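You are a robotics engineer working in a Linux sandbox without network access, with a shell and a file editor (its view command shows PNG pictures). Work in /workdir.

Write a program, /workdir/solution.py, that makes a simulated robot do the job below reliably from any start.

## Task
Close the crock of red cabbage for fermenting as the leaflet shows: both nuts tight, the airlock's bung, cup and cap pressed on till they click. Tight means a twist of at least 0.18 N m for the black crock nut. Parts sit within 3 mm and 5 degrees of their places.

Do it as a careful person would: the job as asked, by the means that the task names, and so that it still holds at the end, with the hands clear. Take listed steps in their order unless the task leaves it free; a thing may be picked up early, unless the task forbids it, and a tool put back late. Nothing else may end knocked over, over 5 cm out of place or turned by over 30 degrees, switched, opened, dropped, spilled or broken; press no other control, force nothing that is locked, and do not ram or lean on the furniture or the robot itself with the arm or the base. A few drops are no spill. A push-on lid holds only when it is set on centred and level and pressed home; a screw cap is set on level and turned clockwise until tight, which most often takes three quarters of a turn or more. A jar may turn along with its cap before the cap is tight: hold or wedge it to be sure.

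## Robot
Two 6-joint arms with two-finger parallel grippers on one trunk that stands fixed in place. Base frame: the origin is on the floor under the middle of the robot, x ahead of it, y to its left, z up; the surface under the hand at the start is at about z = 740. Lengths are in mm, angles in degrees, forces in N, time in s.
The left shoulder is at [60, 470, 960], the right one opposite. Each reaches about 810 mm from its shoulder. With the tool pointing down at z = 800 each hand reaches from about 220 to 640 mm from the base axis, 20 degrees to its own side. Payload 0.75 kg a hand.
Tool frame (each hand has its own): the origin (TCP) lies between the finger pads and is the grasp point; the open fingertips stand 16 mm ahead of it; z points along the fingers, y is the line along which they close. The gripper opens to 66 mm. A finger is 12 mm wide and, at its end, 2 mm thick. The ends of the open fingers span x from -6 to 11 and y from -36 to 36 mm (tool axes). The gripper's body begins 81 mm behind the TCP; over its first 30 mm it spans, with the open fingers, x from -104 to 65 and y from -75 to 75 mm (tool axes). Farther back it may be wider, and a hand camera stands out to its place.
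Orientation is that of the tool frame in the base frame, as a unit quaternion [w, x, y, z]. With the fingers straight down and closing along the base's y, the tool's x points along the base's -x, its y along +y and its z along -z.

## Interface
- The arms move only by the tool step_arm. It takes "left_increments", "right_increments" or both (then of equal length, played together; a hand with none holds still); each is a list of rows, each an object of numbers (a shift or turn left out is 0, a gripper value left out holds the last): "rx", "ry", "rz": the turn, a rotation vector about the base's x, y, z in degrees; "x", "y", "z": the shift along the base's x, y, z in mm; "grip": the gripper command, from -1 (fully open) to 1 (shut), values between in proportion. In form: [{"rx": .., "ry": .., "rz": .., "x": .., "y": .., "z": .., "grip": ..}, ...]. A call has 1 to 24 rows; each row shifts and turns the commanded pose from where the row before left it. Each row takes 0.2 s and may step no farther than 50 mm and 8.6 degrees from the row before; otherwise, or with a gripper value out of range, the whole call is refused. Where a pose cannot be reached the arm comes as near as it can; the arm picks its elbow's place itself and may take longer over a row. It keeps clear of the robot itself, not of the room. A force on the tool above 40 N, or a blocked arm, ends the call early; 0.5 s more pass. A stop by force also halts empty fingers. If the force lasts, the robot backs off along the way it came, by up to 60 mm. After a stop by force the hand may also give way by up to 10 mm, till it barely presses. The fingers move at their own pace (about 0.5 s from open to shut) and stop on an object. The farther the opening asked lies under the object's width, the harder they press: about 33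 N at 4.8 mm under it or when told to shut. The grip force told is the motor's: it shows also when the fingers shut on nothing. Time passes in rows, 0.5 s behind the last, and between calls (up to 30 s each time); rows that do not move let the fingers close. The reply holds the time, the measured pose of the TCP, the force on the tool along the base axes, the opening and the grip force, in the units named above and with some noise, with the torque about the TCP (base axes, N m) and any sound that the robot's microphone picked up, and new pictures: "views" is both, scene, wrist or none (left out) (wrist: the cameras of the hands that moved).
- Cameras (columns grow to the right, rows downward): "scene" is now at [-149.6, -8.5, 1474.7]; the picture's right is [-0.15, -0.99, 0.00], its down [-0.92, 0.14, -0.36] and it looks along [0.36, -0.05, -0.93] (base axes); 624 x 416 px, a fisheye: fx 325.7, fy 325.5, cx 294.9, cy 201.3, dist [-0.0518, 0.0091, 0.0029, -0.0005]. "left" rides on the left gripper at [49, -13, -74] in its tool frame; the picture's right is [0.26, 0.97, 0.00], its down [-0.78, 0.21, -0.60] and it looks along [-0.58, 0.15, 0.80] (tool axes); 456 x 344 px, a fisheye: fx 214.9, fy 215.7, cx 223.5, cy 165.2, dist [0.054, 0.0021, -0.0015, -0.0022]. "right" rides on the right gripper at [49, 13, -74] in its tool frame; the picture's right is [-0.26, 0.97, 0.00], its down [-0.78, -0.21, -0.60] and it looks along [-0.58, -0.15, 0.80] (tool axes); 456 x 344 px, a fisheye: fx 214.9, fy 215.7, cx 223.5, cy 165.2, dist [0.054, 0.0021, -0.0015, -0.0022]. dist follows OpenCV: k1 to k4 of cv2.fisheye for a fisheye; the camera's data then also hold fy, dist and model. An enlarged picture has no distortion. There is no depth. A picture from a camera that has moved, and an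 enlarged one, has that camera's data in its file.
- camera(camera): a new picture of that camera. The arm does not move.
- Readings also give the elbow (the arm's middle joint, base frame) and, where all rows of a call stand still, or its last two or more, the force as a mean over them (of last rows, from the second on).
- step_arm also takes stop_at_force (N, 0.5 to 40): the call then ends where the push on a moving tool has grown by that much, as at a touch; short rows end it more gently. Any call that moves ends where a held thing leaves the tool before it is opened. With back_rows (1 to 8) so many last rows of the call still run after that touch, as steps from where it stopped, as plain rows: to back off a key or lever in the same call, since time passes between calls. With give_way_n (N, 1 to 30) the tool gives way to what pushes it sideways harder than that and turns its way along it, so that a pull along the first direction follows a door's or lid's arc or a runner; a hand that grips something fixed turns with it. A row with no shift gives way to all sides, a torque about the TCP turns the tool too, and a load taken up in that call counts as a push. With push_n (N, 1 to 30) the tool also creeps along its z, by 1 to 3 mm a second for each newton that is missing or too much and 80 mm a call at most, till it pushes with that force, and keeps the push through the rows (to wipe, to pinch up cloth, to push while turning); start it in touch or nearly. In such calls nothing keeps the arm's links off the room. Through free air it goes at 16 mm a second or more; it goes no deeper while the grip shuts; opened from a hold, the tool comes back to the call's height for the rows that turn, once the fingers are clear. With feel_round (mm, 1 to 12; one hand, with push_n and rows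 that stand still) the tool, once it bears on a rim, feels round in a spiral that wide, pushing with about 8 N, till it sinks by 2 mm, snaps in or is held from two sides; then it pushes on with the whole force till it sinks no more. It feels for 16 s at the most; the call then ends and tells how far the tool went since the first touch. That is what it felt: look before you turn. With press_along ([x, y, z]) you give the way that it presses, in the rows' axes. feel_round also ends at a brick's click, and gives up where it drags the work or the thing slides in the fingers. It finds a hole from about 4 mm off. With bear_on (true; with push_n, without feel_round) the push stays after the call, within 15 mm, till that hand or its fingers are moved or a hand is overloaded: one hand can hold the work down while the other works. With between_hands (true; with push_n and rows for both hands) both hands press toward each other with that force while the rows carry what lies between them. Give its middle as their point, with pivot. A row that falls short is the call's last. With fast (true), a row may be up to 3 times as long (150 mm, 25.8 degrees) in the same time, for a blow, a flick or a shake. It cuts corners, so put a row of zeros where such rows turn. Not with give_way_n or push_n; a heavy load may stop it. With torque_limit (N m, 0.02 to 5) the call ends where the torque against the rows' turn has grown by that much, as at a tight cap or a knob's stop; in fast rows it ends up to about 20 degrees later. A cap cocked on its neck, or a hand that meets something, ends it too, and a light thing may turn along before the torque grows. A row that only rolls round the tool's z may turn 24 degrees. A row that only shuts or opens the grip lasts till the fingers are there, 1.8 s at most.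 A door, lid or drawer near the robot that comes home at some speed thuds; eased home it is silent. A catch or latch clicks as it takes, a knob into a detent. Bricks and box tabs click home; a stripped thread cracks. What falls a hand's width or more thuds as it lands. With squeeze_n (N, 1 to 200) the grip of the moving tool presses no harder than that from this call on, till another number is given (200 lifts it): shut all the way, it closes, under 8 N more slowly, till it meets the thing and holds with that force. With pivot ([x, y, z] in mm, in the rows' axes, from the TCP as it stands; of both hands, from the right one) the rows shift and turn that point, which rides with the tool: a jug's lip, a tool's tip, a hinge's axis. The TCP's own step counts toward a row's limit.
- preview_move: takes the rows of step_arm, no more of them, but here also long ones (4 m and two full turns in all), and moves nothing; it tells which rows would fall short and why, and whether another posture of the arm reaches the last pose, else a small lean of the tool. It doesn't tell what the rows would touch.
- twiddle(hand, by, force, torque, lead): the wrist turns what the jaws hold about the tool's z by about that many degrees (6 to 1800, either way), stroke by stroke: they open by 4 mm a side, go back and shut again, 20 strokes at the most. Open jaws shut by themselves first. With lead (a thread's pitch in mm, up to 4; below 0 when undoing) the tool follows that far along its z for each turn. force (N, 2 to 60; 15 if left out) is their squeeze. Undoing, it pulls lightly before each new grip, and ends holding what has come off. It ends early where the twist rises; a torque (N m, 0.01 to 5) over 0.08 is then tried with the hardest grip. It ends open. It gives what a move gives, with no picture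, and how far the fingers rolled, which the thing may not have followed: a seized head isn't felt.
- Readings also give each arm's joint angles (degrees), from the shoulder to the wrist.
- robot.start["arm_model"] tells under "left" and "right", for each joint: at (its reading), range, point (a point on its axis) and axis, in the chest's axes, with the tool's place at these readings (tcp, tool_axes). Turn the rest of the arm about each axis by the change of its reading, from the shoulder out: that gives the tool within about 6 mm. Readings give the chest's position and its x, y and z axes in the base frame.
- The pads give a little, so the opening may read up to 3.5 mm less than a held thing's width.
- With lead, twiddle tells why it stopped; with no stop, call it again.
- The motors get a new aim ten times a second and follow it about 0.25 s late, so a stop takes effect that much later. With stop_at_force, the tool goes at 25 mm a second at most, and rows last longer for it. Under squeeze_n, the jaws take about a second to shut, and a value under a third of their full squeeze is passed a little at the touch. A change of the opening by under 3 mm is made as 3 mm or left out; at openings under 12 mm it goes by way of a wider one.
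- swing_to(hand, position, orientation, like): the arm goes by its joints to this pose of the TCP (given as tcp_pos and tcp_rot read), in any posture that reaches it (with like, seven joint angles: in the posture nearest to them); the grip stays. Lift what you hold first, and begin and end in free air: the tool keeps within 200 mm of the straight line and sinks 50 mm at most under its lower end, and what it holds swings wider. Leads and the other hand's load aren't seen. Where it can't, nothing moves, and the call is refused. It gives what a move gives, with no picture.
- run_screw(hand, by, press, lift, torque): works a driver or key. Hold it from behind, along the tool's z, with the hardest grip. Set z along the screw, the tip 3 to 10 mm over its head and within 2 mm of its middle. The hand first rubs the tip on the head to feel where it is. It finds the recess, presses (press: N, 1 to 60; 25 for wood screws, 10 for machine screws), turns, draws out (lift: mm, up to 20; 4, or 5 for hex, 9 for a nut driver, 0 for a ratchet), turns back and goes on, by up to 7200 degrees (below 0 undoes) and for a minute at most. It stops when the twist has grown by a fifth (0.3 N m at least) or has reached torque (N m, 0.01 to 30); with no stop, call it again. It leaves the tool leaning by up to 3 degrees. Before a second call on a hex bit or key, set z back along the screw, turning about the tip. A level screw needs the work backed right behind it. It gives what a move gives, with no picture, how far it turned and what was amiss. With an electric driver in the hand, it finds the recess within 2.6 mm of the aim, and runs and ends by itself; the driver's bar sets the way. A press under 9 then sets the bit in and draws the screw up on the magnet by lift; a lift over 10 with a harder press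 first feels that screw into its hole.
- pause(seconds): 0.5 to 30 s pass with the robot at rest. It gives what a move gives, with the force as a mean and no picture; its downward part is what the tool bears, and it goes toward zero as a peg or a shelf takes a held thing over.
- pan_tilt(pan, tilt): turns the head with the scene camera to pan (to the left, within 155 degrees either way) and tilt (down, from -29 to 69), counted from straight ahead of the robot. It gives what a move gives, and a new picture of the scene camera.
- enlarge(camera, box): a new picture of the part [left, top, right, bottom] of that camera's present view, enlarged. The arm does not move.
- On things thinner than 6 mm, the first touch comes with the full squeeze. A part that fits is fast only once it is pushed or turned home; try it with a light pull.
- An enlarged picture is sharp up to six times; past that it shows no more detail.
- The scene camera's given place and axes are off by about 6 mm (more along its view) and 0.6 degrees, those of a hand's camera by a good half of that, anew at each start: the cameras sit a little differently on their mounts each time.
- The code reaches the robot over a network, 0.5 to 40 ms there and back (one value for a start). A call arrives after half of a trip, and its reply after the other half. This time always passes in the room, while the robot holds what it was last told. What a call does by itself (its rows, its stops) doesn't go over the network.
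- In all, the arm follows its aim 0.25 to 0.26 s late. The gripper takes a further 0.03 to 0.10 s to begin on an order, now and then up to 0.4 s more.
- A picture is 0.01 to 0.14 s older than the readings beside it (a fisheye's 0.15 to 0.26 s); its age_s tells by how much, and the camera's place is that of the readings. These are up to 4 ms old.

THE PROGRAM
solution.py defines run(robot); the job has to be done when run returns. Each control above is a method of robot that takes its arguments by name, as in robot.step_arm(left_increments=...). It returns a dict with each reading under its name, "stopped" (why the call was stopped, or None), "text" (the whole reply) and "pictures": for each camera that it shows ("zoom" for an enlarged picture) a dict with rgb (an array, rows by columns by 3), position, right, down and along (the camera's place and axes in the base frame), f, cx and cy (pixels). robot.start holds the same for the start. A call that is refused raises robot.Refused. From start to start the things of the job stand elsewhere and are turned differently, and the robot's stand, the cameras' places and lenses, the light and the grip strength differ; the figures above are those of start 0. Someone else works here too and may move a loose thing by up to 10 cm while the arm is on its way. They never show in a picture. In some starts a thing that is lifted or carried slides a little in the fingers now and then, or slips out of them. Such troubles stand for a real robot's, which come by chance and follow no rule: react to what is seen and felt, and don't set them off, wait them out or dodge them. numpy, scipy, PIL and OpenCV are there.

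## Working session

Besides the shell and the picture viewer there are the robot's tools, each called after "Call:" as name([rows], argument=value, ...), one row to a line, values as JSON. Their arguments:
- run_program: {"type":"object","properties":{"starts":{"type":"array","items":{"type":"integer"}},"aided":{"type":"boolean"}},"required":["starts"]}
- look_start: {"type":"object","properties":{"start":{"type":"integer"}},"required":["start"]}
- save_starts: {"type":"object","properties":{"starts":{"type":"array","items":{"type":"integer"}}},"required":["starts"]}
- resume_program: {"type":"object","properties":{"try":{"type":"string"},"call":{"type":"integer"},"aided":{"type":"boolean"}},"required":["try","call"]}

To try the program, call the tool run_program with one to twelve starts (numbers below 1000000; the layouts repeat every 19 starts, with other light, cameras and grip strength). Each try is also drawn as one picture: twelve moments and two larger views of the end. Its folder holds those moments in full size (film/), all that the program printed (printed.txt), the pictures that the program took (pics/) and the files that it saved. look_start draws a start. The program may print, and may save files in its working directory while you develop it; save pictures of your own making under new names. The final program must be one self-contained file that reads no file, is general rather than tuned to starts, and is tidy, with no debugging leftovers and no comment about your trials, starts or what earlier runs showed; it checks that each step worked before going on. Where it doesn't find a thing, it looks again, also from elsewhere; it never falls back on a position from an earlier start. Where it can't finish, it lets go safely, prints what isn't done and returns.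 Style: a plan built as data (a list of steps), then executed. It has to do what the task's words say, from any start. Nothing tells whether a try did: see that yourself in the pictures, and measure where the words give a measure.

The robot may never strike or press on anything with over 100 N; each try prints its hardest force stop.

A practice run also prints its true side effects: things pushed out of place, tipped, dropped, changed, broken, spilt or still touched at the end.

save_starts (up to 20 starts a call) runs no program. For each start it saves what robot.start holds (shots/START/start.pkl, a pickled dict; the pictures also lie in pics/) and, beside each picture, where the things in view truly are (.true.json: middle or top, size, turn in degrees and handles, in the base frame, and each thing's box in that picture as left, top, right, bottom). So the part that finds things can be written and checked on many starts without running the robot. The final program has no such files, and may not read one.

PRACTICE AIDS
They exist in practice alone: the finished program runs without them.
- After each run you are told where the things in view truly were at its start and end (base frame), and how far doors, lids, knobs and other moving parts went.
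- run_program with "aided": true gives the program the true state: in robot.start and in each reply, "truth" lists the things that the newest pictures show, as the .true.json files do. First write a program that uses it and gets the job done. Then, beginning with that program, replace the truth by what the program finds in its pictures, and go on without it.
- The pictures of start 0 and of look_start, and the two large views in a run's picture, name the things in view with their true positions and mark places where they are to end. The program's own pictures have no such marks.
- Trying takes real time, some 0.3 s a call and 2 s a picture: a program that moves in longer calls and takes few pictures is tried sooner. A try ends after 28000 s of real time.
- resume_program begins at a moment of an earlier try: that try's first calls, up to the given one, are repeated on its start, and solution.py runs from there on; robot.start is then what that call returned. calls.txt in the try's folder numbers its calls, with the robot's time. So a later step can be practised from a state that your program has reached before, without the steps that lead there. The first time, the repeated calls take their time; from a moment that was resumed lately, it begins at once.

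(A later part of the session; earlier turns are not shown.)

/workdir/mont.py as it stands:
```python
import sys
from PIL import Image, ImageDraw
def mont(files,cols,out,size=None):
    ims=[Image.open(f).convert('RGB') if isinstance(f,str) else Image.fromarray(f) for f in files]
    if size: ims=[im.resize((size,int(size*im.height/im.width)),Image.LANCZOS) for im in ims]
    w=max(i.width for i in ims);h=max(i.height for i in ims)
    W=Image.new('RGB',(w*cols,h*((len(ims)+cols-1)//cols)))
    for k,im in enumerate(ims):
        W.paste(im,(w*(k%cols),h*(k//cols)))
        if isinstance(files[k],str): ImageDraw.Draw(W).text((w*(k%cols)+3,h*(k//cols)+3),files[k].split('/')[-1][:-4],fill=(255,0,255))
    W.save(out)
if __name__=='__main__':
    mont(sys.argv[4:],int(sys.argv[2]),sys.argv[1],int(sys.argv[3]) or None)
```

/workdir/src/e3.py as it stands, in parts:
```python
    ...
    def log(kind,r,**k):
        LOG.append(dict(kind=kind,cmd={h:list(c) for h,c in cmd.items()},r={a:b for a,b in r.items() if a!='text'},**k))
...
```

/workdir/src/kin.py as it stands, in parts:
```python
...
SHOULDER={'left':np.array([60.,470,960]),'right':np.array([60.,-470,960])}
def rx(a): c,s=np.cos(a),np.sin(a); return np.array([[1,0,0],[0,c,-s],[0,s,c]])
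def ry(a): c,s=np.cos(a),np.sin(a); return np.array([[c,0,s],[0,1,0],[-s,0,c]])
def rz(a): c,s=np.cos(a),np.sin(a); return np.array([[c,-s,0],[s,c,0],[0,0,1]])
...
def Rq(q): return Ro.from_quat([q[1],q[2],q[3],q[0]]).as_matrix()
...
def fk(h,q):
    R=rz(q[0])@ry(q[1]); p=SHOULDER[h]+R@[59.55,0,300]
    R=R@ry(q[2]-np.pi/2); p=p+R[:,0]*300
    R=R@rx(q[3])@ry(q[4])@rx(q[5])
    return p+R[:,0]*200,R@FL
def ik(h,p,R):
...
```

View /workdir/tmp/a.png

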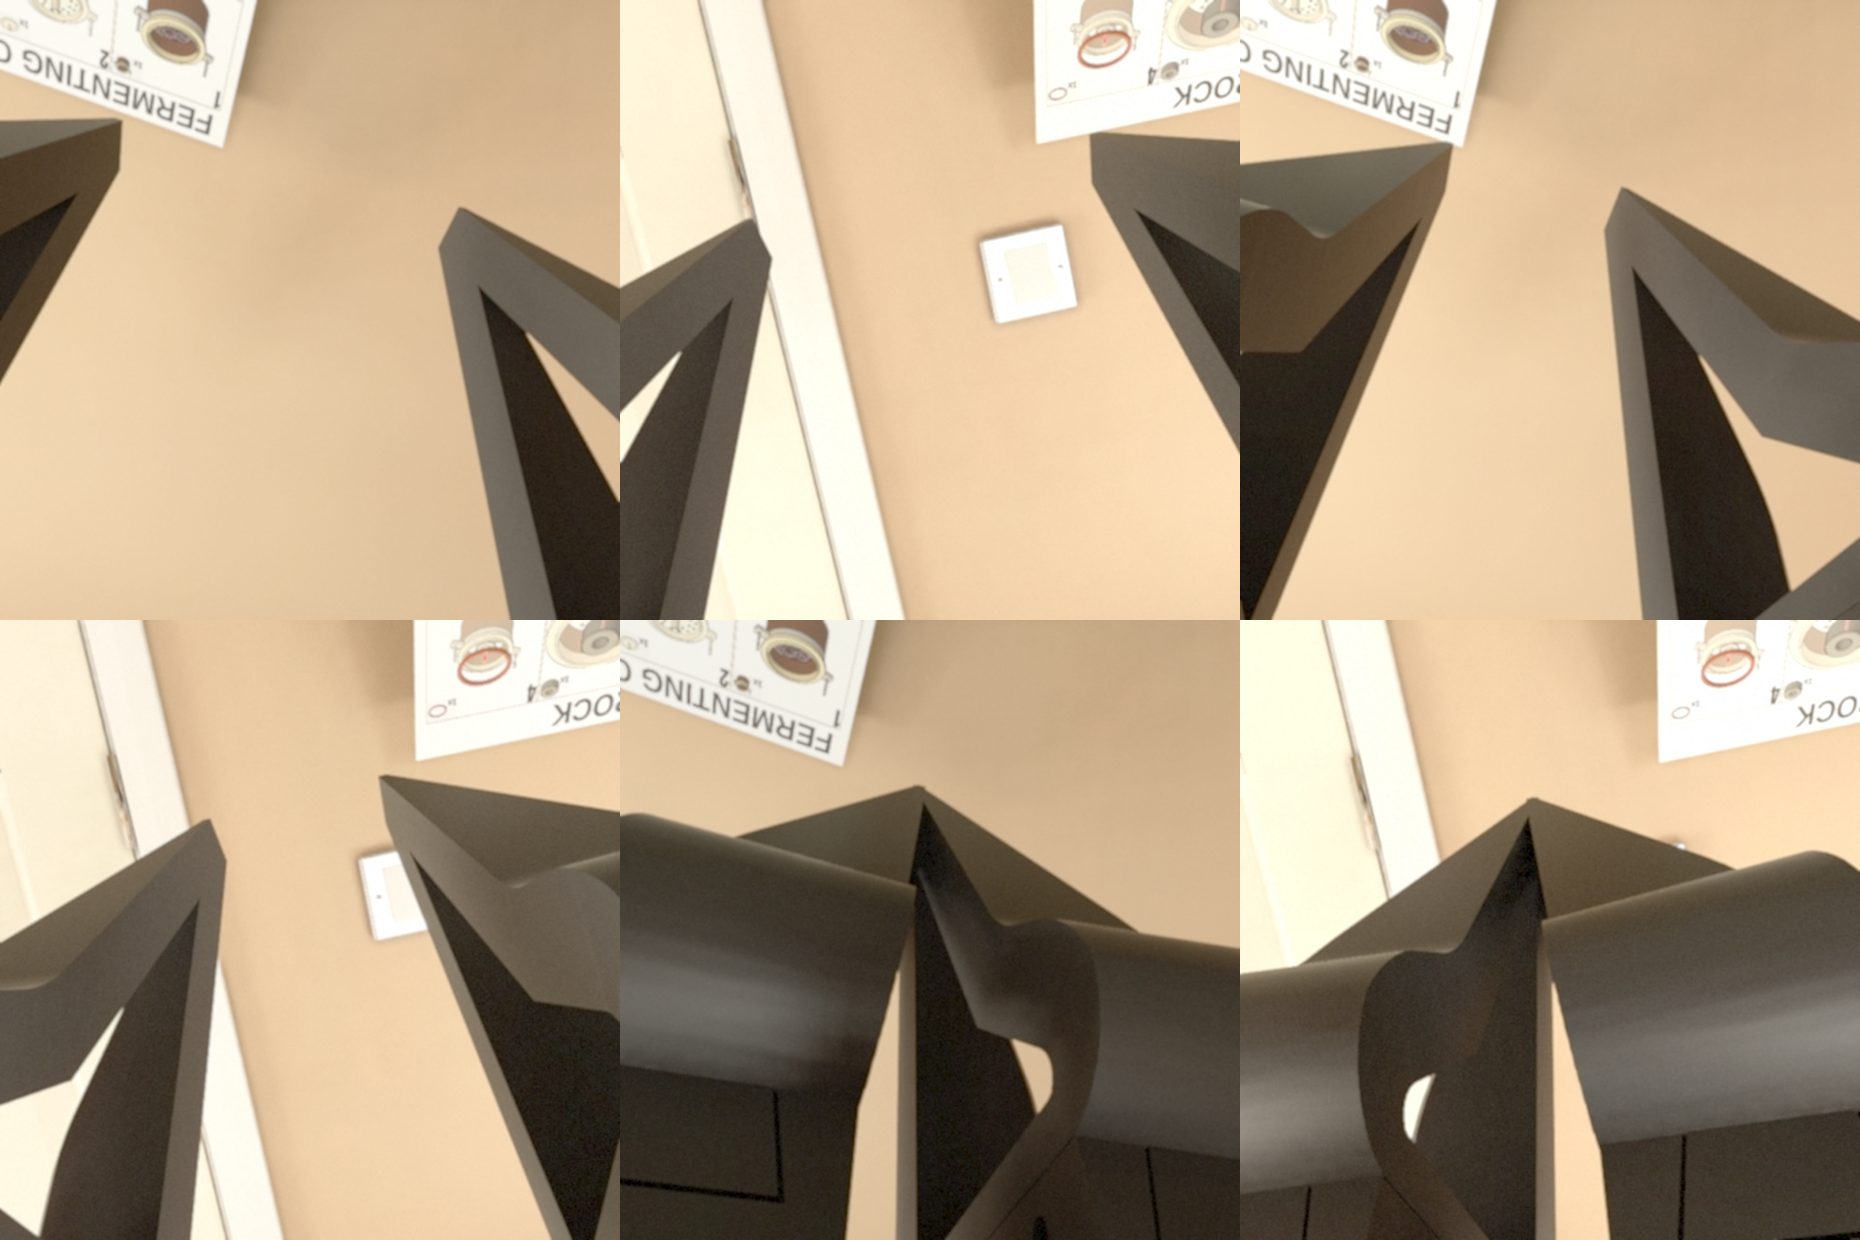

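View /workdir/tmp/b.png

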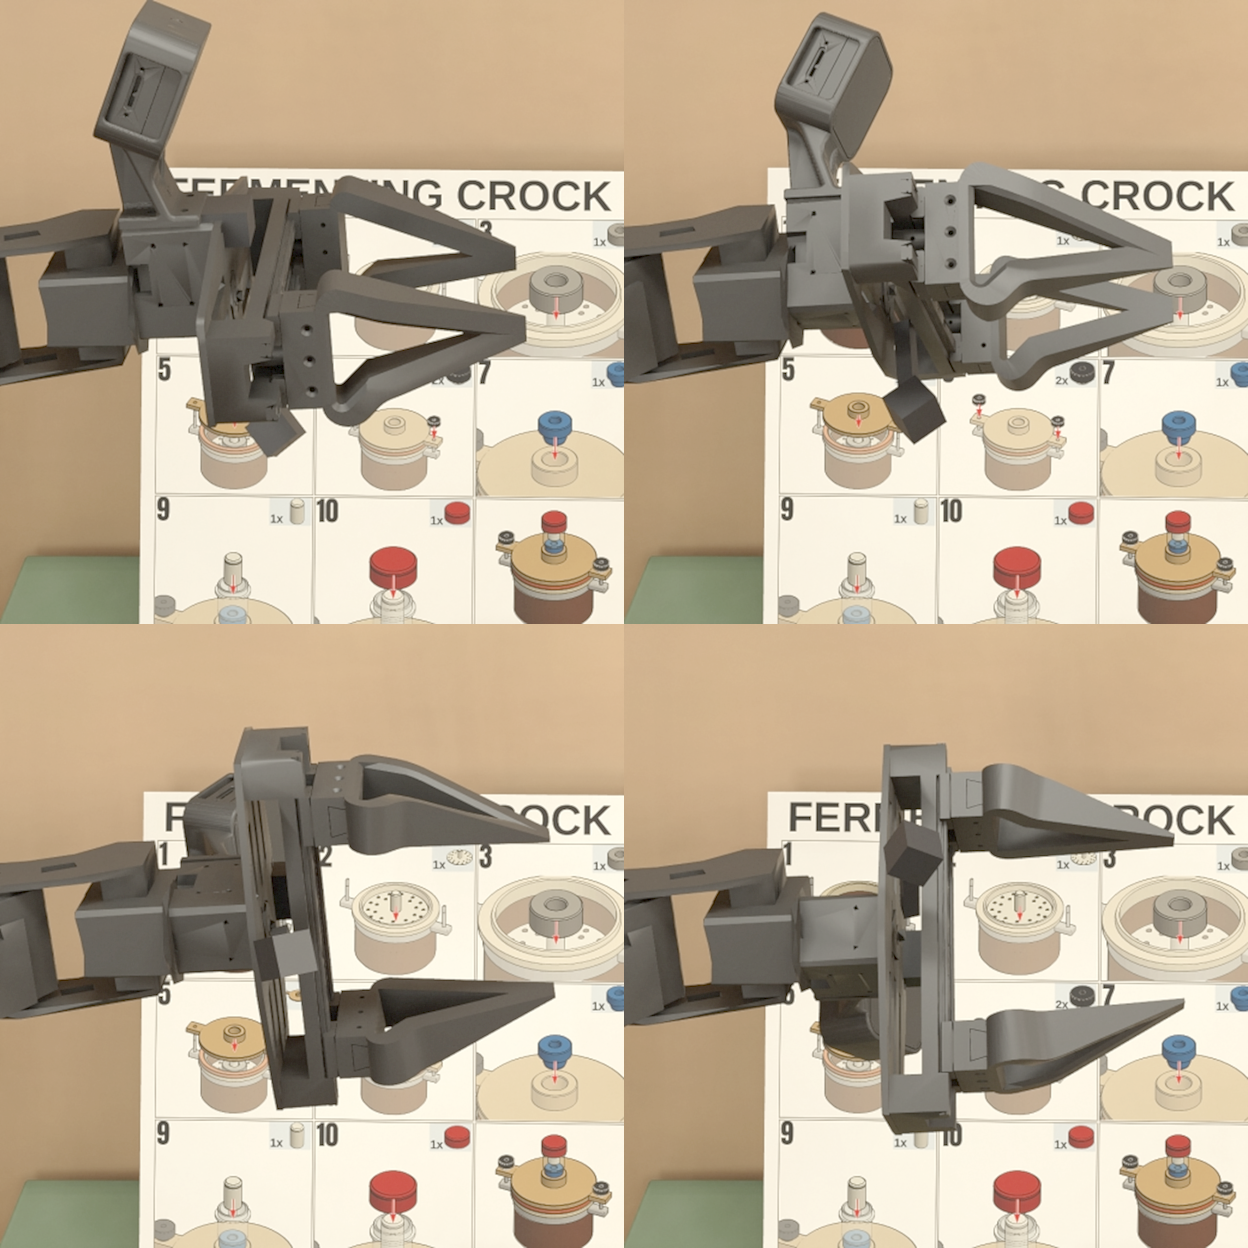

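```bash
cd /workdir; cat > src/vis.py <<'EOF'
import cv2
from scipy.spatial import ConvexHull


def unit(v):
    return v / np.linalg.norm(v, axis=-1, keepdims=True)


def pose(R=np.eye(3), p=(0, 0, 0)):
    T = np.eye(4)
    T[:3, :3], T[:3, 3] = R, p
    return T


def carry(T, X):
    return np.asarray(X, float) @ T[:3, :3].T + T[:3, 3]


def nudge(d):
    """The small motion with shift d[:3] (mm) and rotation vector d[3:] (degrees)."""
    return pose(cv2.Rodrigues(np.radians(d[3:6]))[0], d[:3])


inv = np.linalg.inv


class Lathe:
    """A turned body. The profile (r, z) runs outward, up and inward again."""

    def __init__(self, profile, look, creases=(), at=(0, 0), clear=False):
        self.v = np.array(profile, float)
        self.look, self.creases, self.clear = look, creases, clear
        self.at = np.array([*at, 0.])
        self.d = np.diff(self.v, axis=0)
        self.n = unit(self.d)[:, ::-1] * [1, -1]

    def edges(self, eye, step):
        eye = eye - self.at
        for i in range(1, len(self.v) - 1):
            (r, z), n0, n1 = self.v[i], self.n[i - 1], self.n[i]
            a = np.linspace(0, 2 * np.pi, int(np.clip(6.3 * r / step, 20, 150)), endpoint=False) + i
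            out = np.c_[np.cos(a), np.sin(a), 0 * a]
            X = out * r + [0, 0, z]
            N0, N1 = out * n0[0] + [0, 0, n0[1]], out * n1[0] + [0, 0, n1[1]]
            s0, s1 = (N0 * (eye - X)).sum(1) > 0, (N1 * (eye - X)).sum(1) > 0
            T = np.c_[-out[:, 1], out[:, 0], 0 * a]
            if n0[0] * n1[1] - n0[1] * n1[0] > 0:
                k = s0 != s1
                yield X[k] + self.at, T[k], (N0 + N1)[k], self.look if n0[0] + n1[0] > 0 else ANY
            if i in self.creases:
                k = s0 & s1
                yield X[k] + self.at, T[k], (N0 + N1)[k], ANY
        for (r, z), d, n in zip(self.v, self.d, self.n):
            if n[0] < 0.7 or d[1] < 2.5:
                continue
            c = (r - n[1] * (eye[2] - z) / n[0]) / max(np.hypot(*eye[:2]), 1e-6)
            if abs(c) < 0.98:
                count = max(1, int(d[1] / step))
                t = (np.arange(count)[:, None] + 0.5) / count
                for a in np.arctan2(eye[1], eye[0]) + np.arccos(c) * np.array([1, -1]):
                    out = np.array([np.cos(a), np.sin(a), 0])
                    T = out * d[0] + [0, 0, d[1]]
                    yield (out * r + [0, 0, z] + t * T + self.at, unit(T) + 0 * t,
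                           out * n[0] + [0, 0, n[1]] + 0 * t, self.look)

    def hides(self, X, eye):
        if self.clear:
            return np.zeros(len(X), bool)
        X = X - self.at
        D = unit(eye - self.at - X)
        far = np.linalg.norm(eye - self.at - X, axis=1)[:, None]
        dd, xd, xx = [(a[:, :2] * b[:, :2]).sum(1)[:, None] for a, b in ((D, D), (X, D), (X, X))]
        slope = self.d[:, 0] / np.where(self.d[:, 1] == 0, 1e-4, self.d[:, 1])
        r0, r1 = self.v[:-1, 0] + slope * (X[:, 2:] - self.v[:-1, 1]), slope * D[:, 2:]
        a, b, c = dd - r1 * r1 + 1e-12, xd - r0 * r1, xx - r0 * r0
        disc = b * b - a * c
        hit = np.zeros(len(X), bool)
        for sign in (1, -1):
            t = (-b + sign * np.sqrt(np.maximum(disc, 0))) / a
            along = (X[:, 2:] + t * D[:, 2:] - self.v[:-1, 1]) / np.where(self.d[:, 1] == 0, 1e-4, self.d[:, 1])
            hit |= ((disc > 0) & (t > 0.5) & (t < far) & (along > 0) & (along < 1)).any(1)
        return hit


class Block:
    """A convex body, given by its corners."""

    def __init__(self, corners, look):
        self.v, self.look = np.array(corners, float), look
        hull = ConvexHull(self.v)
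        self.planes = np.unique(hull.equations.round(6), axis=0)
        self.sides = []
        for f, near in enumerate(hull.neighbors):
            for g in near[near > f]:
                n0, n1 = hull.equations[f, :3], hull.equations[g, :3]
                if n0 @ n1 < 0.99999:
                    i, j = set(hull.simplices[f]) & set(hull.simplices[g])
                    self.sides.append((self.v[i], self.v[j], n0, n1))

    def edges(self, eye, step):
        for a, b, n0, n1 in self.sides if self.look is not None else ():
            count = int(np.linalg.norm(b - a) / step)
            if count and (n0 @ (eye - a) > 0) != (n1 @ (eye - a) > 0):
                t = (np.arange(count)[:, None] + 0.5) / count
                yield a + t * (b - a), unit(b - a) + 0 * t, n0 + n1 + 0 * t, self.look

    def hides(self, X, eye):
        gap, rate = X @ self.planes[:, :3].T + self.planes[:, 3], unit(eye - X) @ self.planes[:, :3].T
        t = -gap / np.where(np.abs(rate) < 1e-9, 1e-9, rate)
        enter, leave = np.where(rate < 0, t, 0).max(1), np.where(rate >= 0, t, 1e9).min(1)
        return (leave > enter + 0.05) & (leave > 0.5) & (enter < np.linalg.norm(eye - X, axis=1))


def box(x, y, z, look=None):
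    return Block([(a, b, c) for a in x for b in y for c in z], look)


# How a material stands out from what lies behind it, in (log brightness, red - green, blue - green).
ANY, WHITE, BLACK, RED, BLUE, WOOD, STONE = range(7)
CONTRAST = np.array([[0, 0, 0], [1.2, 0, 2], [-1.3, 0, 0], [0, 2.5, 0], [0, -1.8, 2.2], [0.25, 4, -1.5], [0, 4, 4]])


def features(rgb):
    total = rgb.sum(-1) + 30
    return np.stack([np.log(total), (rgb[..., 0] - rgb[..., 1]) / total, (rgb[..., 2] - rgb[..., 1]) / total], -1)


def strength(change, look):
    """How much a change of features, from outside to inside, looks like an edge of that material."""
    signed = (change * CONTRAST[look][:, None]).sum(-1)
    plain = np.linalg.norm(change * [0.9, 2.5, 2.5], axis=-1)
    return np.where((look == ANY)[:, None], plain, np.maximum(signed, 0))


class Picture:
    """An enlarged picture; T is the camera's pose as the robot tells it."""

    def __init__(self, data):
        self.rgb = np.asarray(data['rgb'], np.float32)
        axes = np.array([data['right'], data['down'], data['along']]).T
        self.T = pose(Ro.from_matrix(axes).as_matrix(), data['position'])
        self.f, self.c = data['f'], np.array([data['cx'], data['cy']]) + CENTRE_SHIFT
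        self.size = len(self.rgb)

    def pixel(self, X):
        return X[..., :2] / np.maximum(X[..., 2:], 1e-3) * self.f + self.c

    def ray(self, uv):
        xy = (np.asarray(uv, float) - self.c) / self.f
        return np.concatenate([xy, np.ones_like(xy[..., :1])], -1)

    def sample(self, uv, image=None):
        uv = uv.astype(np.float32)
        return cv2.remap(self.rgb if image is None else image, uv[..., 0], uv[..., 1], cv2.INTER_LINEAR,
                         borderMode=cv2.BORDER_REPLICATE)


CENTRE_SHIFT = -0.5


class Outline:
    """The edge points of a shape that a picture should show; `where` is the shape's pose in the camera."""

    def __init__(self, pic, shape, where, others=(), spacing=7):
        eye = inv(where)[:3, 3]
        step = max(spacing * np.linalg.norm(eye) / pic.f, 0.8)
        found = [e for body in shape for e in body.edges(eye, step) if len(e[0])]
        X, T, N = [np.concatenate([e[i] for e in found] + [np.zeros((0, 3))]) for i in range(3)]
        look = np.concatenate([np.full(len(e[0]), e[3]) for e in found] + [np.zeros(0, int)])
        out = unit(np.cross(T, eye - X))
        out *= np.sign((out * N).sum(1, keepdims=True) + 1e-9)
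        P = carry(where, X)
        uv = pic.pixel(P)
        keep = (P[:, 2] > 15) & (uv > 3).all(1) & (uv < pic.size - 4).all(1)
        for body in shape:
            keep[keep] = ~body.hides((X + 0.12 * out)[keep], eye)
        for other, at in others:
            back = inv(at)
            for body in other:
                keep[keep] = ~body.hides(carry(back @ where, (X + 0.3 * out)[keep]), back[:3, 3])
        self.pic, self.X, self.look, self.uv = pic, X[keep], look[keep], uv[keep]
        self.t = unit(pic.pixel(carry(where, (X + 0.05 * T)[keep])) - self.uv)
        self.n = self.t[:, ::-1] * [1, -1]
        self.n *= np.sign(((pic.pixel(carry(where, (X + 0.05 * out)[keep])) - self.uv) * self.n).sum(1, keepdims=True))
        self.scale = pic.f / P[keep, 2]

    def search(self, reach):
        """Finds, across each edge point, up to three likely edges within `reach` pixels."""
        s = np.arange(-int(reach) - 3, int(reach) + 4)
        line = self.uv[:, None] + s[:, None] * self.n[:, None]
        rgb = sum(self.pic.sample(line + k * self.t[:, None]) for k in (-2, -0.7, 0.7, 2)) / 4
        F = features(rgb)
        power = strength(F[:, :-4] + F[:, 1:-3] - F[:, 3:-1] - F[:, 4:], self.look) / 2
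        sharp = np.linalg.norm(rgb[:, :-4] + 2 * rgb[:, 1:-3] - 2 * rgb[:, 3:-1] - rgb[:, 4:], axis=-1)
        a, b, c = sharp[:, :-2], sharp[:, 1:-1], sharp[:, 2:]
        power = np.where((b > a) & (b >= c) & (b > 12), power[:, 1:-1], 0)
        best = np.argsort(-power, 1)[:, :3]
        rows = np.arange(len(best))[:, None]
        self.offset = (s[3:-3] + (a - c) / np.minimum(2 * (a - 2 * b + c), -1e-6))[rows, best]
        self.trust = np.clip((power[rows, best] - 0.04) / 0.2, 0, 1)

    def shift(self, where):
        return ((self.pic.pixel(carry(where, self.X)) - self.uv) * self.n).sum(1)

    def match(self, shift, slack):
        """The misses (pixels) to the likeliest edges, and their weights."""
        miss = self.offset - shift[:, None]
        weight = self.trust / (1 + (miss / slack) ** 2) ** 2
        rows, best = np.arange(len(miss)), weight.argmax(1)
        return miss[rows, best], weight[rows, best]
EOF
cat > src/shapes.py <<'EOF'
def make_shapes(D):
    g=lambda k,v:D.setdefault(k,v)
    S={}
    R,ro,ri=78,g('lip_ro',66.),g('crock_ri',61.)
    z0,z1,z2=g('rim_z0',93.),g('rim_z1',102.),g('lip_z',109.)
    sx,sr=g('stud_x',96.),g('stud_r',3.)
    S['crock']=[Lathe([(0,0),(g('body_r',69.)-3,0),(D['body_r'],3),(D['body_r'],z0-12)],ANY),
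        Lathe([(D['body_r'],z0),(R-1,z0),(R,z0+1),(R,z1-1),(R-1,z1),(ro,z1),(ro,z2-1),(ro-1,z2),(ri,z2),(ri,g('glaze_z',93.)),(ri,50),(0,50)],WHITE,creases=(9,)),
        Lathe([(0,z0-12),(D['body_r'],z0-12),(D['body_r'],z0),(ri,z0)],ANY)]
    for s in(1,-1):
        S['crock']+=[box((s*68,s*106),(-g('br_w',9.),D['br_w']),(g('br_z0',83.),g('br_z1',92.)),ANY),Lathe([(sr,D['br_z1']),(sr,131.5),(sr-1.2,133),(0,133)],ANY,at=(s*sx,0))]
    r=g('stem_r',9.)
    S['press']=[Lathe([(0,0),(57.5,0),(58,.5),(58,g('disc_z',5.)-.5),(57.5,D['disc_z']),(0,D['disc_z'])],WHITE),Lathe([(r,D['disc_z']),(r,40),(r-2,42),(0,42)],ANY)]
    r=g('w_ri',10.);c=g('w_c',1.5)
    S['weight']=[Lathe([(r,0),(27-c,0),(27,c),(27,24-c),(27-c,24),(r,24),(r,0)],STONE)]
    r=g('g_ri',67.);h=g('g_h',9.);c=g('g_c',1.);R=g('g_r',77.)
    S['gasket']=[Lathe([(r,0),(R-c,0),(R,c),(R,h-c),(R-c,h),(r,h),(r,0),(r+1,0)],RED)]
    h=g('lid_h',10.);r=g('boss_r',21.);ri=g('boss_ri',11.);w=g('ear_w',14.);hr=g('ear_hole',4.)
    S['lid']=[Lathe([(ri,0),(77,0),(78,1),(78,h-1),(77,h),(r,h)],WOOD),Lathe([(r,h),(r,27),(r-1,28),(ri,28),(ri,0)],ANY,creases=(3,))]
    for s in(1,-1):
        S['lid']+=[box((s*70,s*110),(-w,w),(0,g('ear_h',10.)),WOOD),Lathe([(hr+2,D['ear_h']+.05),(hr,D['ear_h']+.05),(hr,0)],ANY,creases=(1,),at=(s*sx,0),clear=True)]
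    r=g('nut_r',14.8);z=g('nut_z',5.);r2=g('nut_r2',9.);ri=g('nut_ri',3.3)
    S['nut']=[Lathe([(ri,0),(r2,0),(r2,z),(r-1,z),(r,z+1),(r,17),(r-1,18),(ri,18),(ri,0)],BLACK,creases=(7,))]
    r=g('bung_r',11.);z=g('bung_z',12.);ri=g('bung_ri',5.5);c=g('bung_c',2.)
    S['bung']=[Lathe([(ri,0),(r-c,0),(r,c),(r,z),(16,z),(17,z+1),(17,23),(16,24),(ri,24),(ri,0)],BLUE,creases=(8,))]
    r=g('cup_r',19.);z=g('cup_z',16.);a=g('fl_z0',50.);b=g('fl_z1',54.);sr=g('spig_r',5.)
    S['cup']=[Lathe([(0,0),(sr-1,0),(sr,1),(sr,z),(r,z),(r,a),(22,a),(22,b),(g('cup_r2',19.),b),(D['cup_r2'],62),(r-2,62),(r-2,z+3),(0,z+3)],WHITE)]
    c=g('fl_c',1.5)
    S['float']=[Lathe([(0,0),(11,0),(11,38-c),(11-c,38),(0,38)],WHITE)]
    c=g('cap_c',1.5)
    S['cap']=[Lathe([(0,0),(23,0),(23,21-c),(23-c,21),(0,21)],RED)]
    r=g('hold_ri',6.)
    S['holder']=[box((-24,24),(-24,24),(0,21),WOOD),Lathe([(r+2,21.05),(r,21.05),(r,5)],ANY,creases=(1,),clear=True)]
    return S
def finger(s,w,D):
    g=lambda k,v:D.setdefault(k,v)
    return Block([(x,s*(y+w/2),z) for x,y,z in [(-6,0,16),(6,0,16),(-6,2,16),(6,2,16),(28,2,-45),(-24,2,-45),(28,28,-45),(-24,28,-45),(32,2,-70),(-24,2,-70),(32,28,-70),(-24,28,-70)]],None)
EOF
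cat > dev.py <<'EOF'
import sys,pickle,glob,json,time
sys.path.insert(0,'/workdir')
exec(open('/workdir/src/kin.py').read());exec(open('/workdir/src/vis.py').read());exec(open('/workdir/src/shapes.py').read())
from mont import mont
np.set_printoptions(precision=2,suppress=True,linewidth=170)
MOUNT={}
def mounts(st):
    return {h:inv(pose(Rq(st[h+'_tcp_rot']),st[h+'_tcp_pos']))@Picture(st['pictures'][h]).T for h in('left','right')}
def kind(n): return n.split()[-1]
def truth_poses(T,S):
    out=[]
    for t in T:
        k=kind(t['name'])
        if k not in S or t['tilt']>2: continue
        out.append([k,pose(rz(np.radians(t['yaw'])),[t['centre'][0],t['centre'][1],t['foot_top_z'][0]])])
    return out
def draw(pic,outs,up=2,found=False):
    im=cv2.resize(pic.rgb.astype(np.uint8),None,fx=up,fy=up,interpolation=cv2.INTER_CUBIC)
    for o in outs:
        w=o.match(np.zeros(len(o.uv)),1.5)[1] if hasattr(o,'offset') else np.ones(len(o.uv))
        for p,k in zip((o.uv+.5)*up-.5,w): cv2.circle(im,(int(p[0]*16),int(p[1]*16)),18,(0,255,255) if k>.3 else (255,0,255),-1,cv2.LINE_AA,4)
    return im
EOF
cat > t1.py <<'EOF'
from dev import *
S=make_shapes({})
L=pickle.load(open('runs/005_start7/log.pkl','rb'))
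things=truth_poses([l for l in L if l['kind']=='scene'][0]['r']['truth'],S)
Z=[l for l in L if l['kind']=='zoom']
ims=[]
for l in Z[1:2]+Z[4:6]+Z[10:11]:
    pic=Picture(l['r']['pictures']['zoom']);C=inv(pic.T)
    t=time.time()
    outs=[Outline(pic,S[k],C@T,[(S[k2],C@T2) for k2,T2 in things if T2 is not T]) for k,T in things]
    print(time.time()-t,[len(o.X) for o in outs])
    ims.append(draw(pic,outs,1))
mont(ims,2,'tmp/a.png')
EOF
python3 t1.py
```

```text
0.02661585807800293 [557, 0, 20, 0, 0, 34, 0, 10, 1, 0, 0]
0.025728464126586914 [16, 74, 5, 285, 0, 0, 0, 55, 0, 0, 0]
0.02558279037475586 [53, 0, 0, 0, 269, 23, 0, 0, 0, 99, 14]
0.025263547897338867 [52, 0, 0, 0, 158, 51, 0, 0, 0, 116, 41]
```

View /workdir/tmp/a.png

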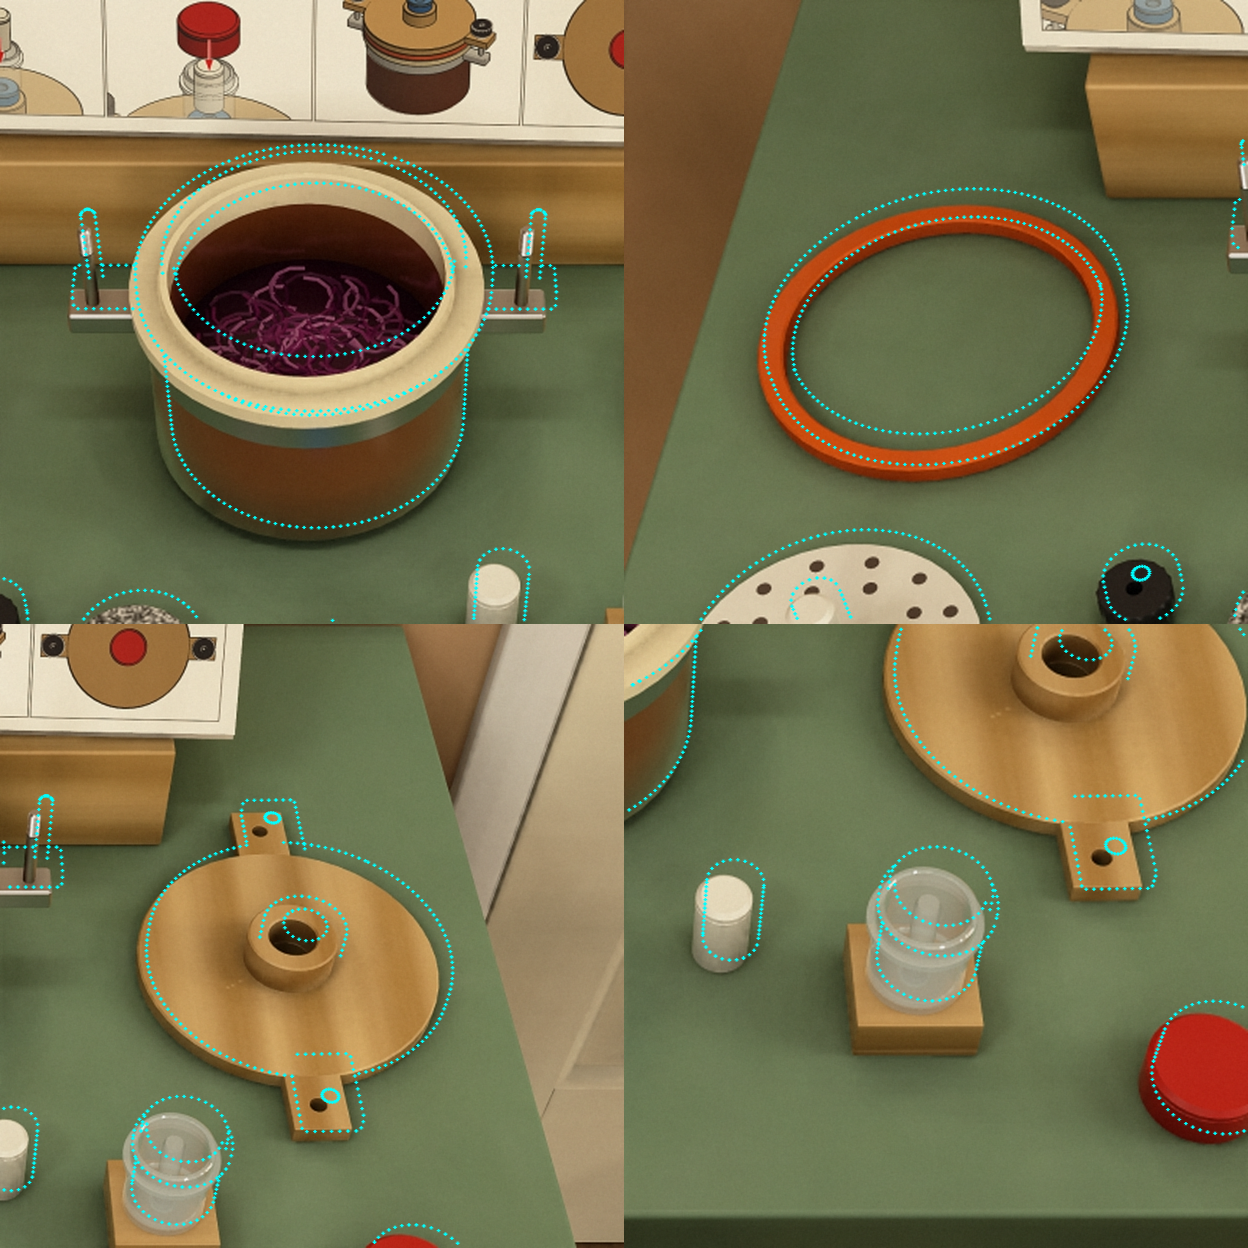

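```bash
cd /workdir; python3 - <<'EOF'
s=open('src/vis.py').read()
s=s.replace('''    def __init__(self, corners, look):
        self.v, self.look = np.array(corners, float), look''','''    def __init__(self, corners, look, beyond=0):
        self.v, self.look, self.beyond = np.array(corners, float), look, beyond''')
s=s.replace('''                yield a + t * (b - a), unit(b - a) + 0 * t, n0 + n1 + 0 * t, self.look''','''                t = t[np.linalg.norm((a + t * (b - a))[:, :2], axis=1) >= self.beyond]
                yield a + t * (b - a), unit(b - a) + 0 * t, n0 + n1 + 0 * t, self.look''')
s=s.replace('''def box(x, y, z, look=None):
    return Block([(a, b, c) for a in x for b in y for c in z], look)''','''def box(x, y, z, look=None, beyond=0):
    return Block([(a, b, c) for a in x for b in y for c in z], look, beyond)''')
s=s.replace('''        self.size = len(self.rgb)
''','''        self.size, self.slopes = len(self.rgb), {}

    def slope(self, blur):
        if blur not in self.slopes:
            F = cv2.GaussianBlur(features(cv2.GaussianBlur(self.rgb, (0, 0), 0.8)), (0, 0), blur)
            self.slopes[blur] = [2.5 * blur * np.gradient(F, axis=k) for k in (1, 0)]
        return self.slopes[blur]
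''')
s=s.replace('''    def shift(self, where):''','''    def score(self, wheres, blur, most=120):
        """For each of many poses, how many of the edge points would lie on edges."""
        k = np.linspace(0, len(self.X) - 1, min(most, len(self.X))).astype(int)
        if not len(k):
            return np.zeros(len(wheres))
        uv = self.pic.pixel(self.X[k] @ wheres[:, :3, :3].transpose(0, 2, 1) + wheres[:, None, :3, 3]).swapaxes(0, 1)
        gx, gy = [self.pic.sample(uv, g) for g in self.pic.slope(blur)]
        power = strength(-gx * self.n[k, :1, None] - gy * self.n[k, 1:, None], self.look[k])
        inside = (uv > 0).all(-1) & (uv < self.pic.size).all(-1)
        return (power / (power + 0.3) * inside).sum(0) * len(self.X) / len(k)

    def shift(self, where):''')
open('src/vis.py','w').write(s)
s=open('src/shapes.py').read()
s=s.replace("(0,g('ear_h',10.)),WOOD)","(0,g('ear_h',10.)),WOOD,79)").replace("g('br_z1',92.)),ANY)","g('br_z1',92.)),ANY,79)").replace("g('body_r',69.)","g('body_r',72.)")
open('src/shapes.py','w').write(s)
EOF
cat > ba.py <<'EOF'
from dev import *
import itertools
from scipy.spatial import cKDTree
def grid(*axes): return np.array(list(itertools.product(*axes)),float)
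def others(v,things,i,S,C):
    o=[(S[k2],C@T2) for j,(k2,T2) in enumerate(things) if j!=i and np.linalg.norm(T2[:2,3]-things[i][1][:2,3])<260]
    if v['cam']!='scene': o+=[(FING,inv(v['mount']))]
    return o
FING=[finger(s,58,{}) for s in(1,-1)]
def outs(v,things,S,spacing=7):
    C=inv(v['T']);return [Outline(v['pic'],S[k],C@T,others(v,things,i,S,C),spacing) for i,(k,T) in enumerate(things)]
def coarse(v,things,S,span,roll,n=25):
    for sp,ro,nn in ((span,roll,n),(span/5,roll/2,13)):
        O=outs(v,things,S)
        G=grid(np.linspace(-sp,sp,nn),np.linspace(-sp,sp,nn),np.linspace(-ro,ro,7 if ro else 1))
        N=np.array([nudge(np.r_[0,0,0,g]) for g in G]);C=inv(v['T'])
        blur=float(np.round(max(1.5,np.radians(2*sp/nn)*v['pic'].f*.6)))
        sc=sum(o.score(N@(C@T),blur,60) for o,(k,T) in zip(O,things))
        v['T']=inv(N[sc.argmax()]@C)
def refine(v,things,S,T0,prior,sched=((10,4),(6,2),(4,1))):
    for reach,slack in sched:
        O=outs(v,things,S);[o.search(reach) for o in O if len(o.X)];O=[(o,T) for o,(k,T) in zip(O,things) if len(o.X)]
        C=inv(v['T'])
        J=np.concatenate([np.stack([o.shift(nudge(e*.01)@C@T)/.01 for e in np.eye(6)],1) for o,T in O]);d=np.zeros(6)
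        E=C@T0;e0=np.r_[E[:3,3],Ro.from_matrix(E[:3,:3]).as_rotvec(degrees=True)]
        for it in range(6):
            m,w=map(np.concatenate,zip(*[o.match(o.shift(nudge(d)@C@T),slack) for o,T in O]))
            H=(J.T*w)@J/1.+np.diag(1/prior**2);d+=np.linalg.solve(H,(J.T*w)@m-(e0+d)/prior**2)
        v['T']=inv(nudge(d)@C)
    v['q']=(w>.4).mean();v['n']=len(w);v['sd']=np.sqrt(np.diag(inv(H)))
def load(run,S):
    L=pickle.load(open(run+'/log.pkl','rb'));M=mounts(L[0]['r'])
    things=truth_poses([l for l in L if l['kind']=='scene'][0]['r']['truth'],S)
    V=[];last=None
    for i,l in enumerate(L):
        if l['kind']=='move': last=l
        if l['kind']=='zoom':
            pic=Picture(l['r']['pictures']['zoom']);V.append(dict(pic=pic,T=pic.T.copy(),cam=l['cam'],mount=M.get(l['cam']),tag=l['tag'],read={k:x for k,x in last['r'].items() if k not in('pictures','truth')},cmd=last['cmd'],run=run))
    return V,things
if __name__=='__main__':
    S=make_shapes({})
    for s in (0,7):
        V,things=load(f'runs/005_start{s}',S)
        for v in V:
            if v['cam']=='scene': coarse(v,things,S,1.5,0);refine(v,things,S,v['pic'].T,np.array([5,5,5,1,1,1.]))
            else: coarse(v,things,S,9,6,31);refine(v,things,S,v['pic'].T,np.array([15,15,15,5,5,5.]),((14,8),(10,4),(6,2),(4,1)))
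            v['pic'].slopes={}
            E=inv(v['pic'].T)@v['T']
            if v['mount'] is not None: E=v['mount']@E@inv(v['mount'])
            print(v['cam'],round(v['q'],2),v['n'],E[:3,3],Ro.from_matrix(E[:3,:3]).as_rotvec(degrees=True))
        pickle.dump(([v['T'] for v in V],[v['q'] for v in V]),open(f'tmp/cal{s}.pkl','wb'))
EOF
time python3 ba.py | awk 'NR%3==0'
```

```text
scene 0.74 314 [-6.57  4.87 -0.51] [ 0.53 -0.11 -0.29]
scene 0.64 338 [ 0.44  0.97 -0.55] [ 0.3  -0.63 -0.06]
scene 0.56 251 [-9.38  4.56 -3.05] [ 0.58 -0.04 -0.42]
scene 0.73 179 [-9.58 -2.06  8.25] [ 0.08  0.06 -0.19]
left 0.54 474 [-3.9   0.94 -5.23] [ 1.39 -2.89 -5.62]
left 0.45 354 [-0.33  6.57 -5.08] [ 1.83  1.45 -6.26]
left 0.48 390 [-3.91  7.17 -7.07] [ 0.6  -3.64 -5.33]
left 0.57 460 [-4.63  2.86 -7.01] [-0.72 -2.99 -5.75]
left 0.56 361 [-1.12  4.08 -2.85] [ 1.48  2.31 -5.81]
left 0.43 485 [ 0.42  2.05 -5.14] [ 1.9  -3.36 -6.  ]
left 0.7 183 [ 2.13  5.94 -2.93] [ 1.07  2.44 -6.73]
left 0.62 264 [ 4.02  4.98 -1.8 ] [ 0.85  2.04 -6.51]
left 0.65 230 [-1.37  1.99 -3.64] [ 1.86 -0.05 -7.13]
left 0.47 417 [-6.57  2.98 -8.58] [-0.53 -2.79 -5.98]
left 0.72 204 [-0.9   3.76 -4.53] [ 3.58  1.52 -5.83]
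left 0.57 412 [-1.99  2.59 -6.04] [ 1.61 -2.2  -6.26]
right 0.48 351 [-2.26 -1.68 -2.58] [ 0.62  0.34 -1.06]
right 0.69 261 [-1.5  -3.16 -2.04] [-0.04  0.   -0.77]
right 0.69 269 [-4.1  -3.18 -1.33] [ 0.29 -0.12 -0.52]
right 0.57 494 [ 0.6  -1.05 -0.84] [-0.17 -0.53 -0.64]
right 0.65 379 [-2.17 -3.9  -1.88] [ 0.02 -0.33 -0.68]
right 0.54 455 [-1.06 -2.01 -2.01] [-0.23  0.15 -0.63]
right 0.6 258 [ 0.7  -3.01 -2.09] [-0.2  -0.33 -0.69]
right 0.48 389 [-0.63 -3.97 -2.68] [-0.16  0.08 -0.65]
right 0.65 322 [-0.14 -1.93 -2.04] [-0.46 -0.56 -0.71]
right 0.5 421 [-0.93 -2.15 -1.07] [ 0.39 -0.53 -0.66]
right 0.69 290 [-2.61 -3.56 -1.79] [-0.01 -0.16 -0.96]
right 0.47 455 [-0.71 -1.88 -1.76] [ 0.61 -0.9  -0.99]
scene 0.69 391 [-5.03  4.97 -9.89] [ 0.75  0.57 -0.18]
scene 0.55 428 [ 0.4   0.74 -7.25] [0.43 0.23 0.38]
scene 0.56 504 [-2.8  -1.09 -7.61] [ 0.34  0.43 -0.03]
scene 0.71 213 [ 1.37 -7.06 -6.66] [-0.04  0.17  0.28]
left 0.62 589 [ 4.63 -2.58 -4.42] [ 1.02 -1.23 -2.66]
left 0.54 406 [ 2.91  2.12 -5.3 ] [ 0.79  0.99 -2.85]
left 0.6 405 [ 3.03 -0.06 -3.65] [ 0.79 -1.19 -2.62]
left 0.56 531 [ 2.62 -2.18 -4.81] [ 0.16 -1.09 -3.03]
left 0.63 402 [ 3.12  1.39 -4.23] [ 0.94  1.1  -2.61]
left 0.58 528 [ 3.25 -2.59 -3.36] [ 1.32 -0.75 -2.77]
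left 0.65 266 [ 3.5   0.65 -2.64] [ 0.86  1.08 -3.43]
left 0.6 378 [ 5.47  2.25 -2.5 ] [ 1.03  0.68 -3.18]
left 0.64 292 [ 3.09 -1.58 -2.39] [ 1.12  0.27 -3.64]
left 0.47 481 [ 1.57 -2.55 -6.03] [ 0.08 -0.93 -2.67]
left 0.71 275 [ 3.3 -1.4 -3.2] [ 1.67  0.76 -2.86]
left 0.57 467 [ 4.18 -1.05 -4.35] [ 0.89 -0.75 -2.79]
right 0.55 376 [-4.05 -2.13  3.34] [-0.05  0.19 -1.73]
right 0.58 235 [-1.7  -2.14  5.41] [-1.23 -0.2  -1.61]
right 0.62 269 [-3.63 -4.64  5.52] [-0.33  0.67 -0.86]
right 0.6 537 [-5.11 -1.69  3.35] [-0.56 -0.58 -1.47]
right 0.66 365 [-2.94 -4.82  4.71] [-0.46  0.88 -1.71]
right 0.57 528 [-4.99 -1.18  4.24] [-0.81 -0.4  -1.63]
right 0.61 273 [-4.46 -1.41  2.76] [-1.15 -0.16 -2.02]
right 0.47 405 [-2.18 -2.68  4.  ] [-1.3   0.07 -1.68]
right 0.62 357 [-5.3  -2.55  2.48] [-0.08 -0.77 -1.73]
right 0.51 472 [-0.7  -4.11  5.6 ] [-0.48  0.   -1.53]
right 0.68 292 [-2.89 -5.55  4.83] [-0.84  0.52 -1.63]
right 0.54 472 [-4.96 -5.62  4.92] [-0.12  0.69 -2.2 ]
real	1m17.488s
user	1m17.386s
sys	0m2.263s
```

```bash
cd /workdir; cat > kfit.py <<'EOF'
from ba import *
from scipy.optimize import least_squares
def err(A,B):
    E=inv(A)@B;return np.r_[E[:3,3],Ro.from_matrix(E[:3,:3]).as_rotvec(degrees=True)]
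def qof(v): 
    T=v['pic'].T@inv(v['mount']);return ik(v['cam'],T[:3,3],T[:3,:3])
def chain(h,q):
    R=rz(q[0]);o=[SHOULDER[h]]*2;ax=[R[:,2],R[:,1]]
    R=R@ry(q[1]);p=SHOULDER[h]+R@[59.55,0,300];o.append(p);ax.append(R[:,1])
    R=R@ry(q[2]-np.pi/2);p=p+R[:,0]*300;o+=[p]*3;ax.append(R[:,0])
    R=R@rx(q[3]);ax.append(R[:,1]);R=R@ry(q[4]);ax.append(R[:,0]);R=R@rx(q[5])
    return np.array(o),np.array(ax),R
def grav(h,q):
    o,ax,R=chain(h,q)
    ms=[(1,.79,o[1]+(o[2]-o[1])*.7),(2,.32,o[2]+ax[3]*105),(3,.41,o[2]+ax[3]*250),(4,.115,o[4]+ax[5]*47),(5,.68,o[4]+R@[108,0,22])]
    return np.array([sum(np.cross((c-o[j])/1000,[0,0,-9.81*m])@ax[j] for k,m,c in ms if k>=j) for j in range(6)])
def model(h,q,x,mount,mode,sg=None):
    g=grav(h,q);dq=x[:6].copy()
    if mode>0: dq+=x[12:18]*g
    if mode>1: dq+=x[18:24]*np.tanh(g/.03)
    if mode>2: dq+=x[24:30]*sg
    p,R=fk(h,q+np.radians(dq));return pose(R,p)@mount@nudge(x[6:12])
def kfit(W,h,mode):
    pr=np.r_[[4]*6,[3]*3,[.4]*3,[.5]*3,[3]*3,[1]*12]
    for v in W:
        v['qq']=qof(v);v['sg']=np.clip((ik(h,*v['cmd'][h])-v['qq'])*200,-1,1)
    f=lambda x:np.r_[np.concatenate([err(model(h,v['qq'],x,v['mount'],mode,v['sg']),v['T'])/[.7,.7,.7,.2,.2,.2] for v in W]),x/pr]
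    r=least_squares(f,np.zeros(30),loss='soft_l1');res=r.fun[:-30].reshape(-1,6)*[.7,.7,.7,.2,.2,.2]
    return r.x,res
if __name__=='__main__':
  S=make_shapes({})
  for s in (0,7):
    V,things=load(f'runs/005_start{s}',S)
    for v,T,q in zip(V,*pickle.load(open(f'tmp/cal{s}.pkl','rb'))): v['T']=T;v['q']=q
    for h in('left','right'):
        W=[v for v in V if v['cam']==h and v['q']>.42]
        for mode in(0,1,3):
            x,res=kfit(W,h,mode);print(s,h,len(W),mode,'mad',1.48*np.median(abs(res),0));print(x.reshape(5,6)[:mode+2])
            if mode==1: X=x
        pickle.dump(X,open(f'tmp/k{s}{h}.pkl','wb'))
EOF
time python3 kfit.py
```

```text
0 left 35 0 mad [1.33 1.2  1.19 0.22 0.24 0.23]
[[ 1.11 -0.71  0.79 -3.06 -0.67 -3.68]
 [ 2.04  4.04 -0.58 -0.17 -0.18 -0.22]]
0 left 35 1 mad [1.19 1.13 1.01 0.2  0.22 0.19]
[[ 1.12 -0.69 -1.07 -3.06 -0.67 -3.65]
 [ 1.83  4.5  -0.51 -0.34 -0.22 -0.24]
 [-0.    0.    0.52  0.55  0.19 -2.6 ]]
0 left 35 3 mad [1.11 1.3  1.   0.22 0.2  0.25]
[[ 1.11 -0.68 -0.99 -3.03 -0.66 -3.64]
 [ 1.85  4.37 -0.49 -0.3  -0.19 -0.22]
 [ 0.    0.    0.51  0.69  0.17 -0.25]
 [ 0.   -0.04 -0.06 -0.05 -0.03 -0.16]
 [-0.03 -0.01 -0.01 -0.09 -0.02  0.  ]]
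0 right 36 0 mad [1.16 1.73 0.73 0.34 0.18 0.14]
[[-0.14  0.05 -0.15 -0.08  0.38 -0.82]
 [-1.59  2.46 -0.37 -0.23  0.15  0.13]]
0 right 36 1 mad [1.12 1.61 0.59 0.35 0.18 0.13]
[[-0.14  0.16  0.14 -0.08  0.36 -0.82]
 [-1.57  2.5  -0.38 -0.24  0.16  0.13]
 [ 0.   -0.02 -0.08 -0.01  0.21 -0.57]]
0 right 36 3 mad [1.11 1.56 0.66 0.33 0.16 0.11]
[[-0.16  0.11  0.25 -0.06  0.4  -0.84]
 [-1.59  2.48 -0.44 -0.21  0.15  0.13]
 [ 0.   -0.01 -0.11 -0.14  0.51 -0.09]
 [ 0.    0.01  0.02  0.   -0.12 -0.06]
 [ 0.02 -0.03 -0.    0.04  0.03  0.04]]
7 left 36 0 mad [1.1  0.77 0.79 0.18 0.18 0.27]
[[ 0.54 -0.62  0.6  -1.23 -0.19 -1.88]
 [ 0.34 -0.65 -3.56  0.2  -0.36 -0.27]]
7 left 36 1 mad [0.99 0.79 0.7  0.2  0.19 0.25]
[[ 0.54 -0.59 -0.69 -1.23 -0.15 -1.89]
 [ 0.22 -0.36 -3.32  0.05 -0.41 -0.29]
 [-0.   -0.    0.36  0.55  0.1  -1.3 ]]
7 left 36 3 mad [1.14 0.87 0.62 0.2  0.24 0.2 ]
[[ 0.54 -0.59 -0.57 -1.21 -0.16 -1.95]
 [-0.19 -0.2  -3.48  0.05 -0.51 -0.32]
 [-0.    0.    0.35  0.25  0.59  0.08]
 [-0.   -0.04 -0.04  0.1  -0.07 -0.13]
 [-0.01 -0.07 -0.03  0.05  0.12 -0.02]]
7 right 36 0 mad [1.06 0.97 0.77 0.19 0.15 0.17]
[[-0.24 -0.35  0.18  0.79  0.21 -2.17]
 [-2.32  0.83  7.66  0.14  0.2   0.15]]
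7 right 36 1 mad [0.95 0.94 0.65 0.21 0.18 0.19]
[[-0.26 -0.43 -1.71  0.79  0.2  -2.18]
 [-2.06  1.15  7.55  0.07  0.22  0.16]
 [ 0.    0.01  0.54  0.24 -0.28 -3.1 ]]
7 right 36 3 mad [0.78 0.79 0.57 0.25 0.19 0.18]
[[-0.3  -0.38 -1.78  0.75  0.19 -2.15]
 [-2.11  1.1   7.47  0.09  0.19  0.14]
 [ 0.    0.    0.59  0.36 -0.4  -0.19]
 [-0.   -0.02 -0.1  -0.06 -0.   -0.19]
 [ 0.04 -0.   -0.03 -0.07 -0.03 -0.03]]
real	1m17.289s
user	1m16.930s
sys	0m0.500s
```

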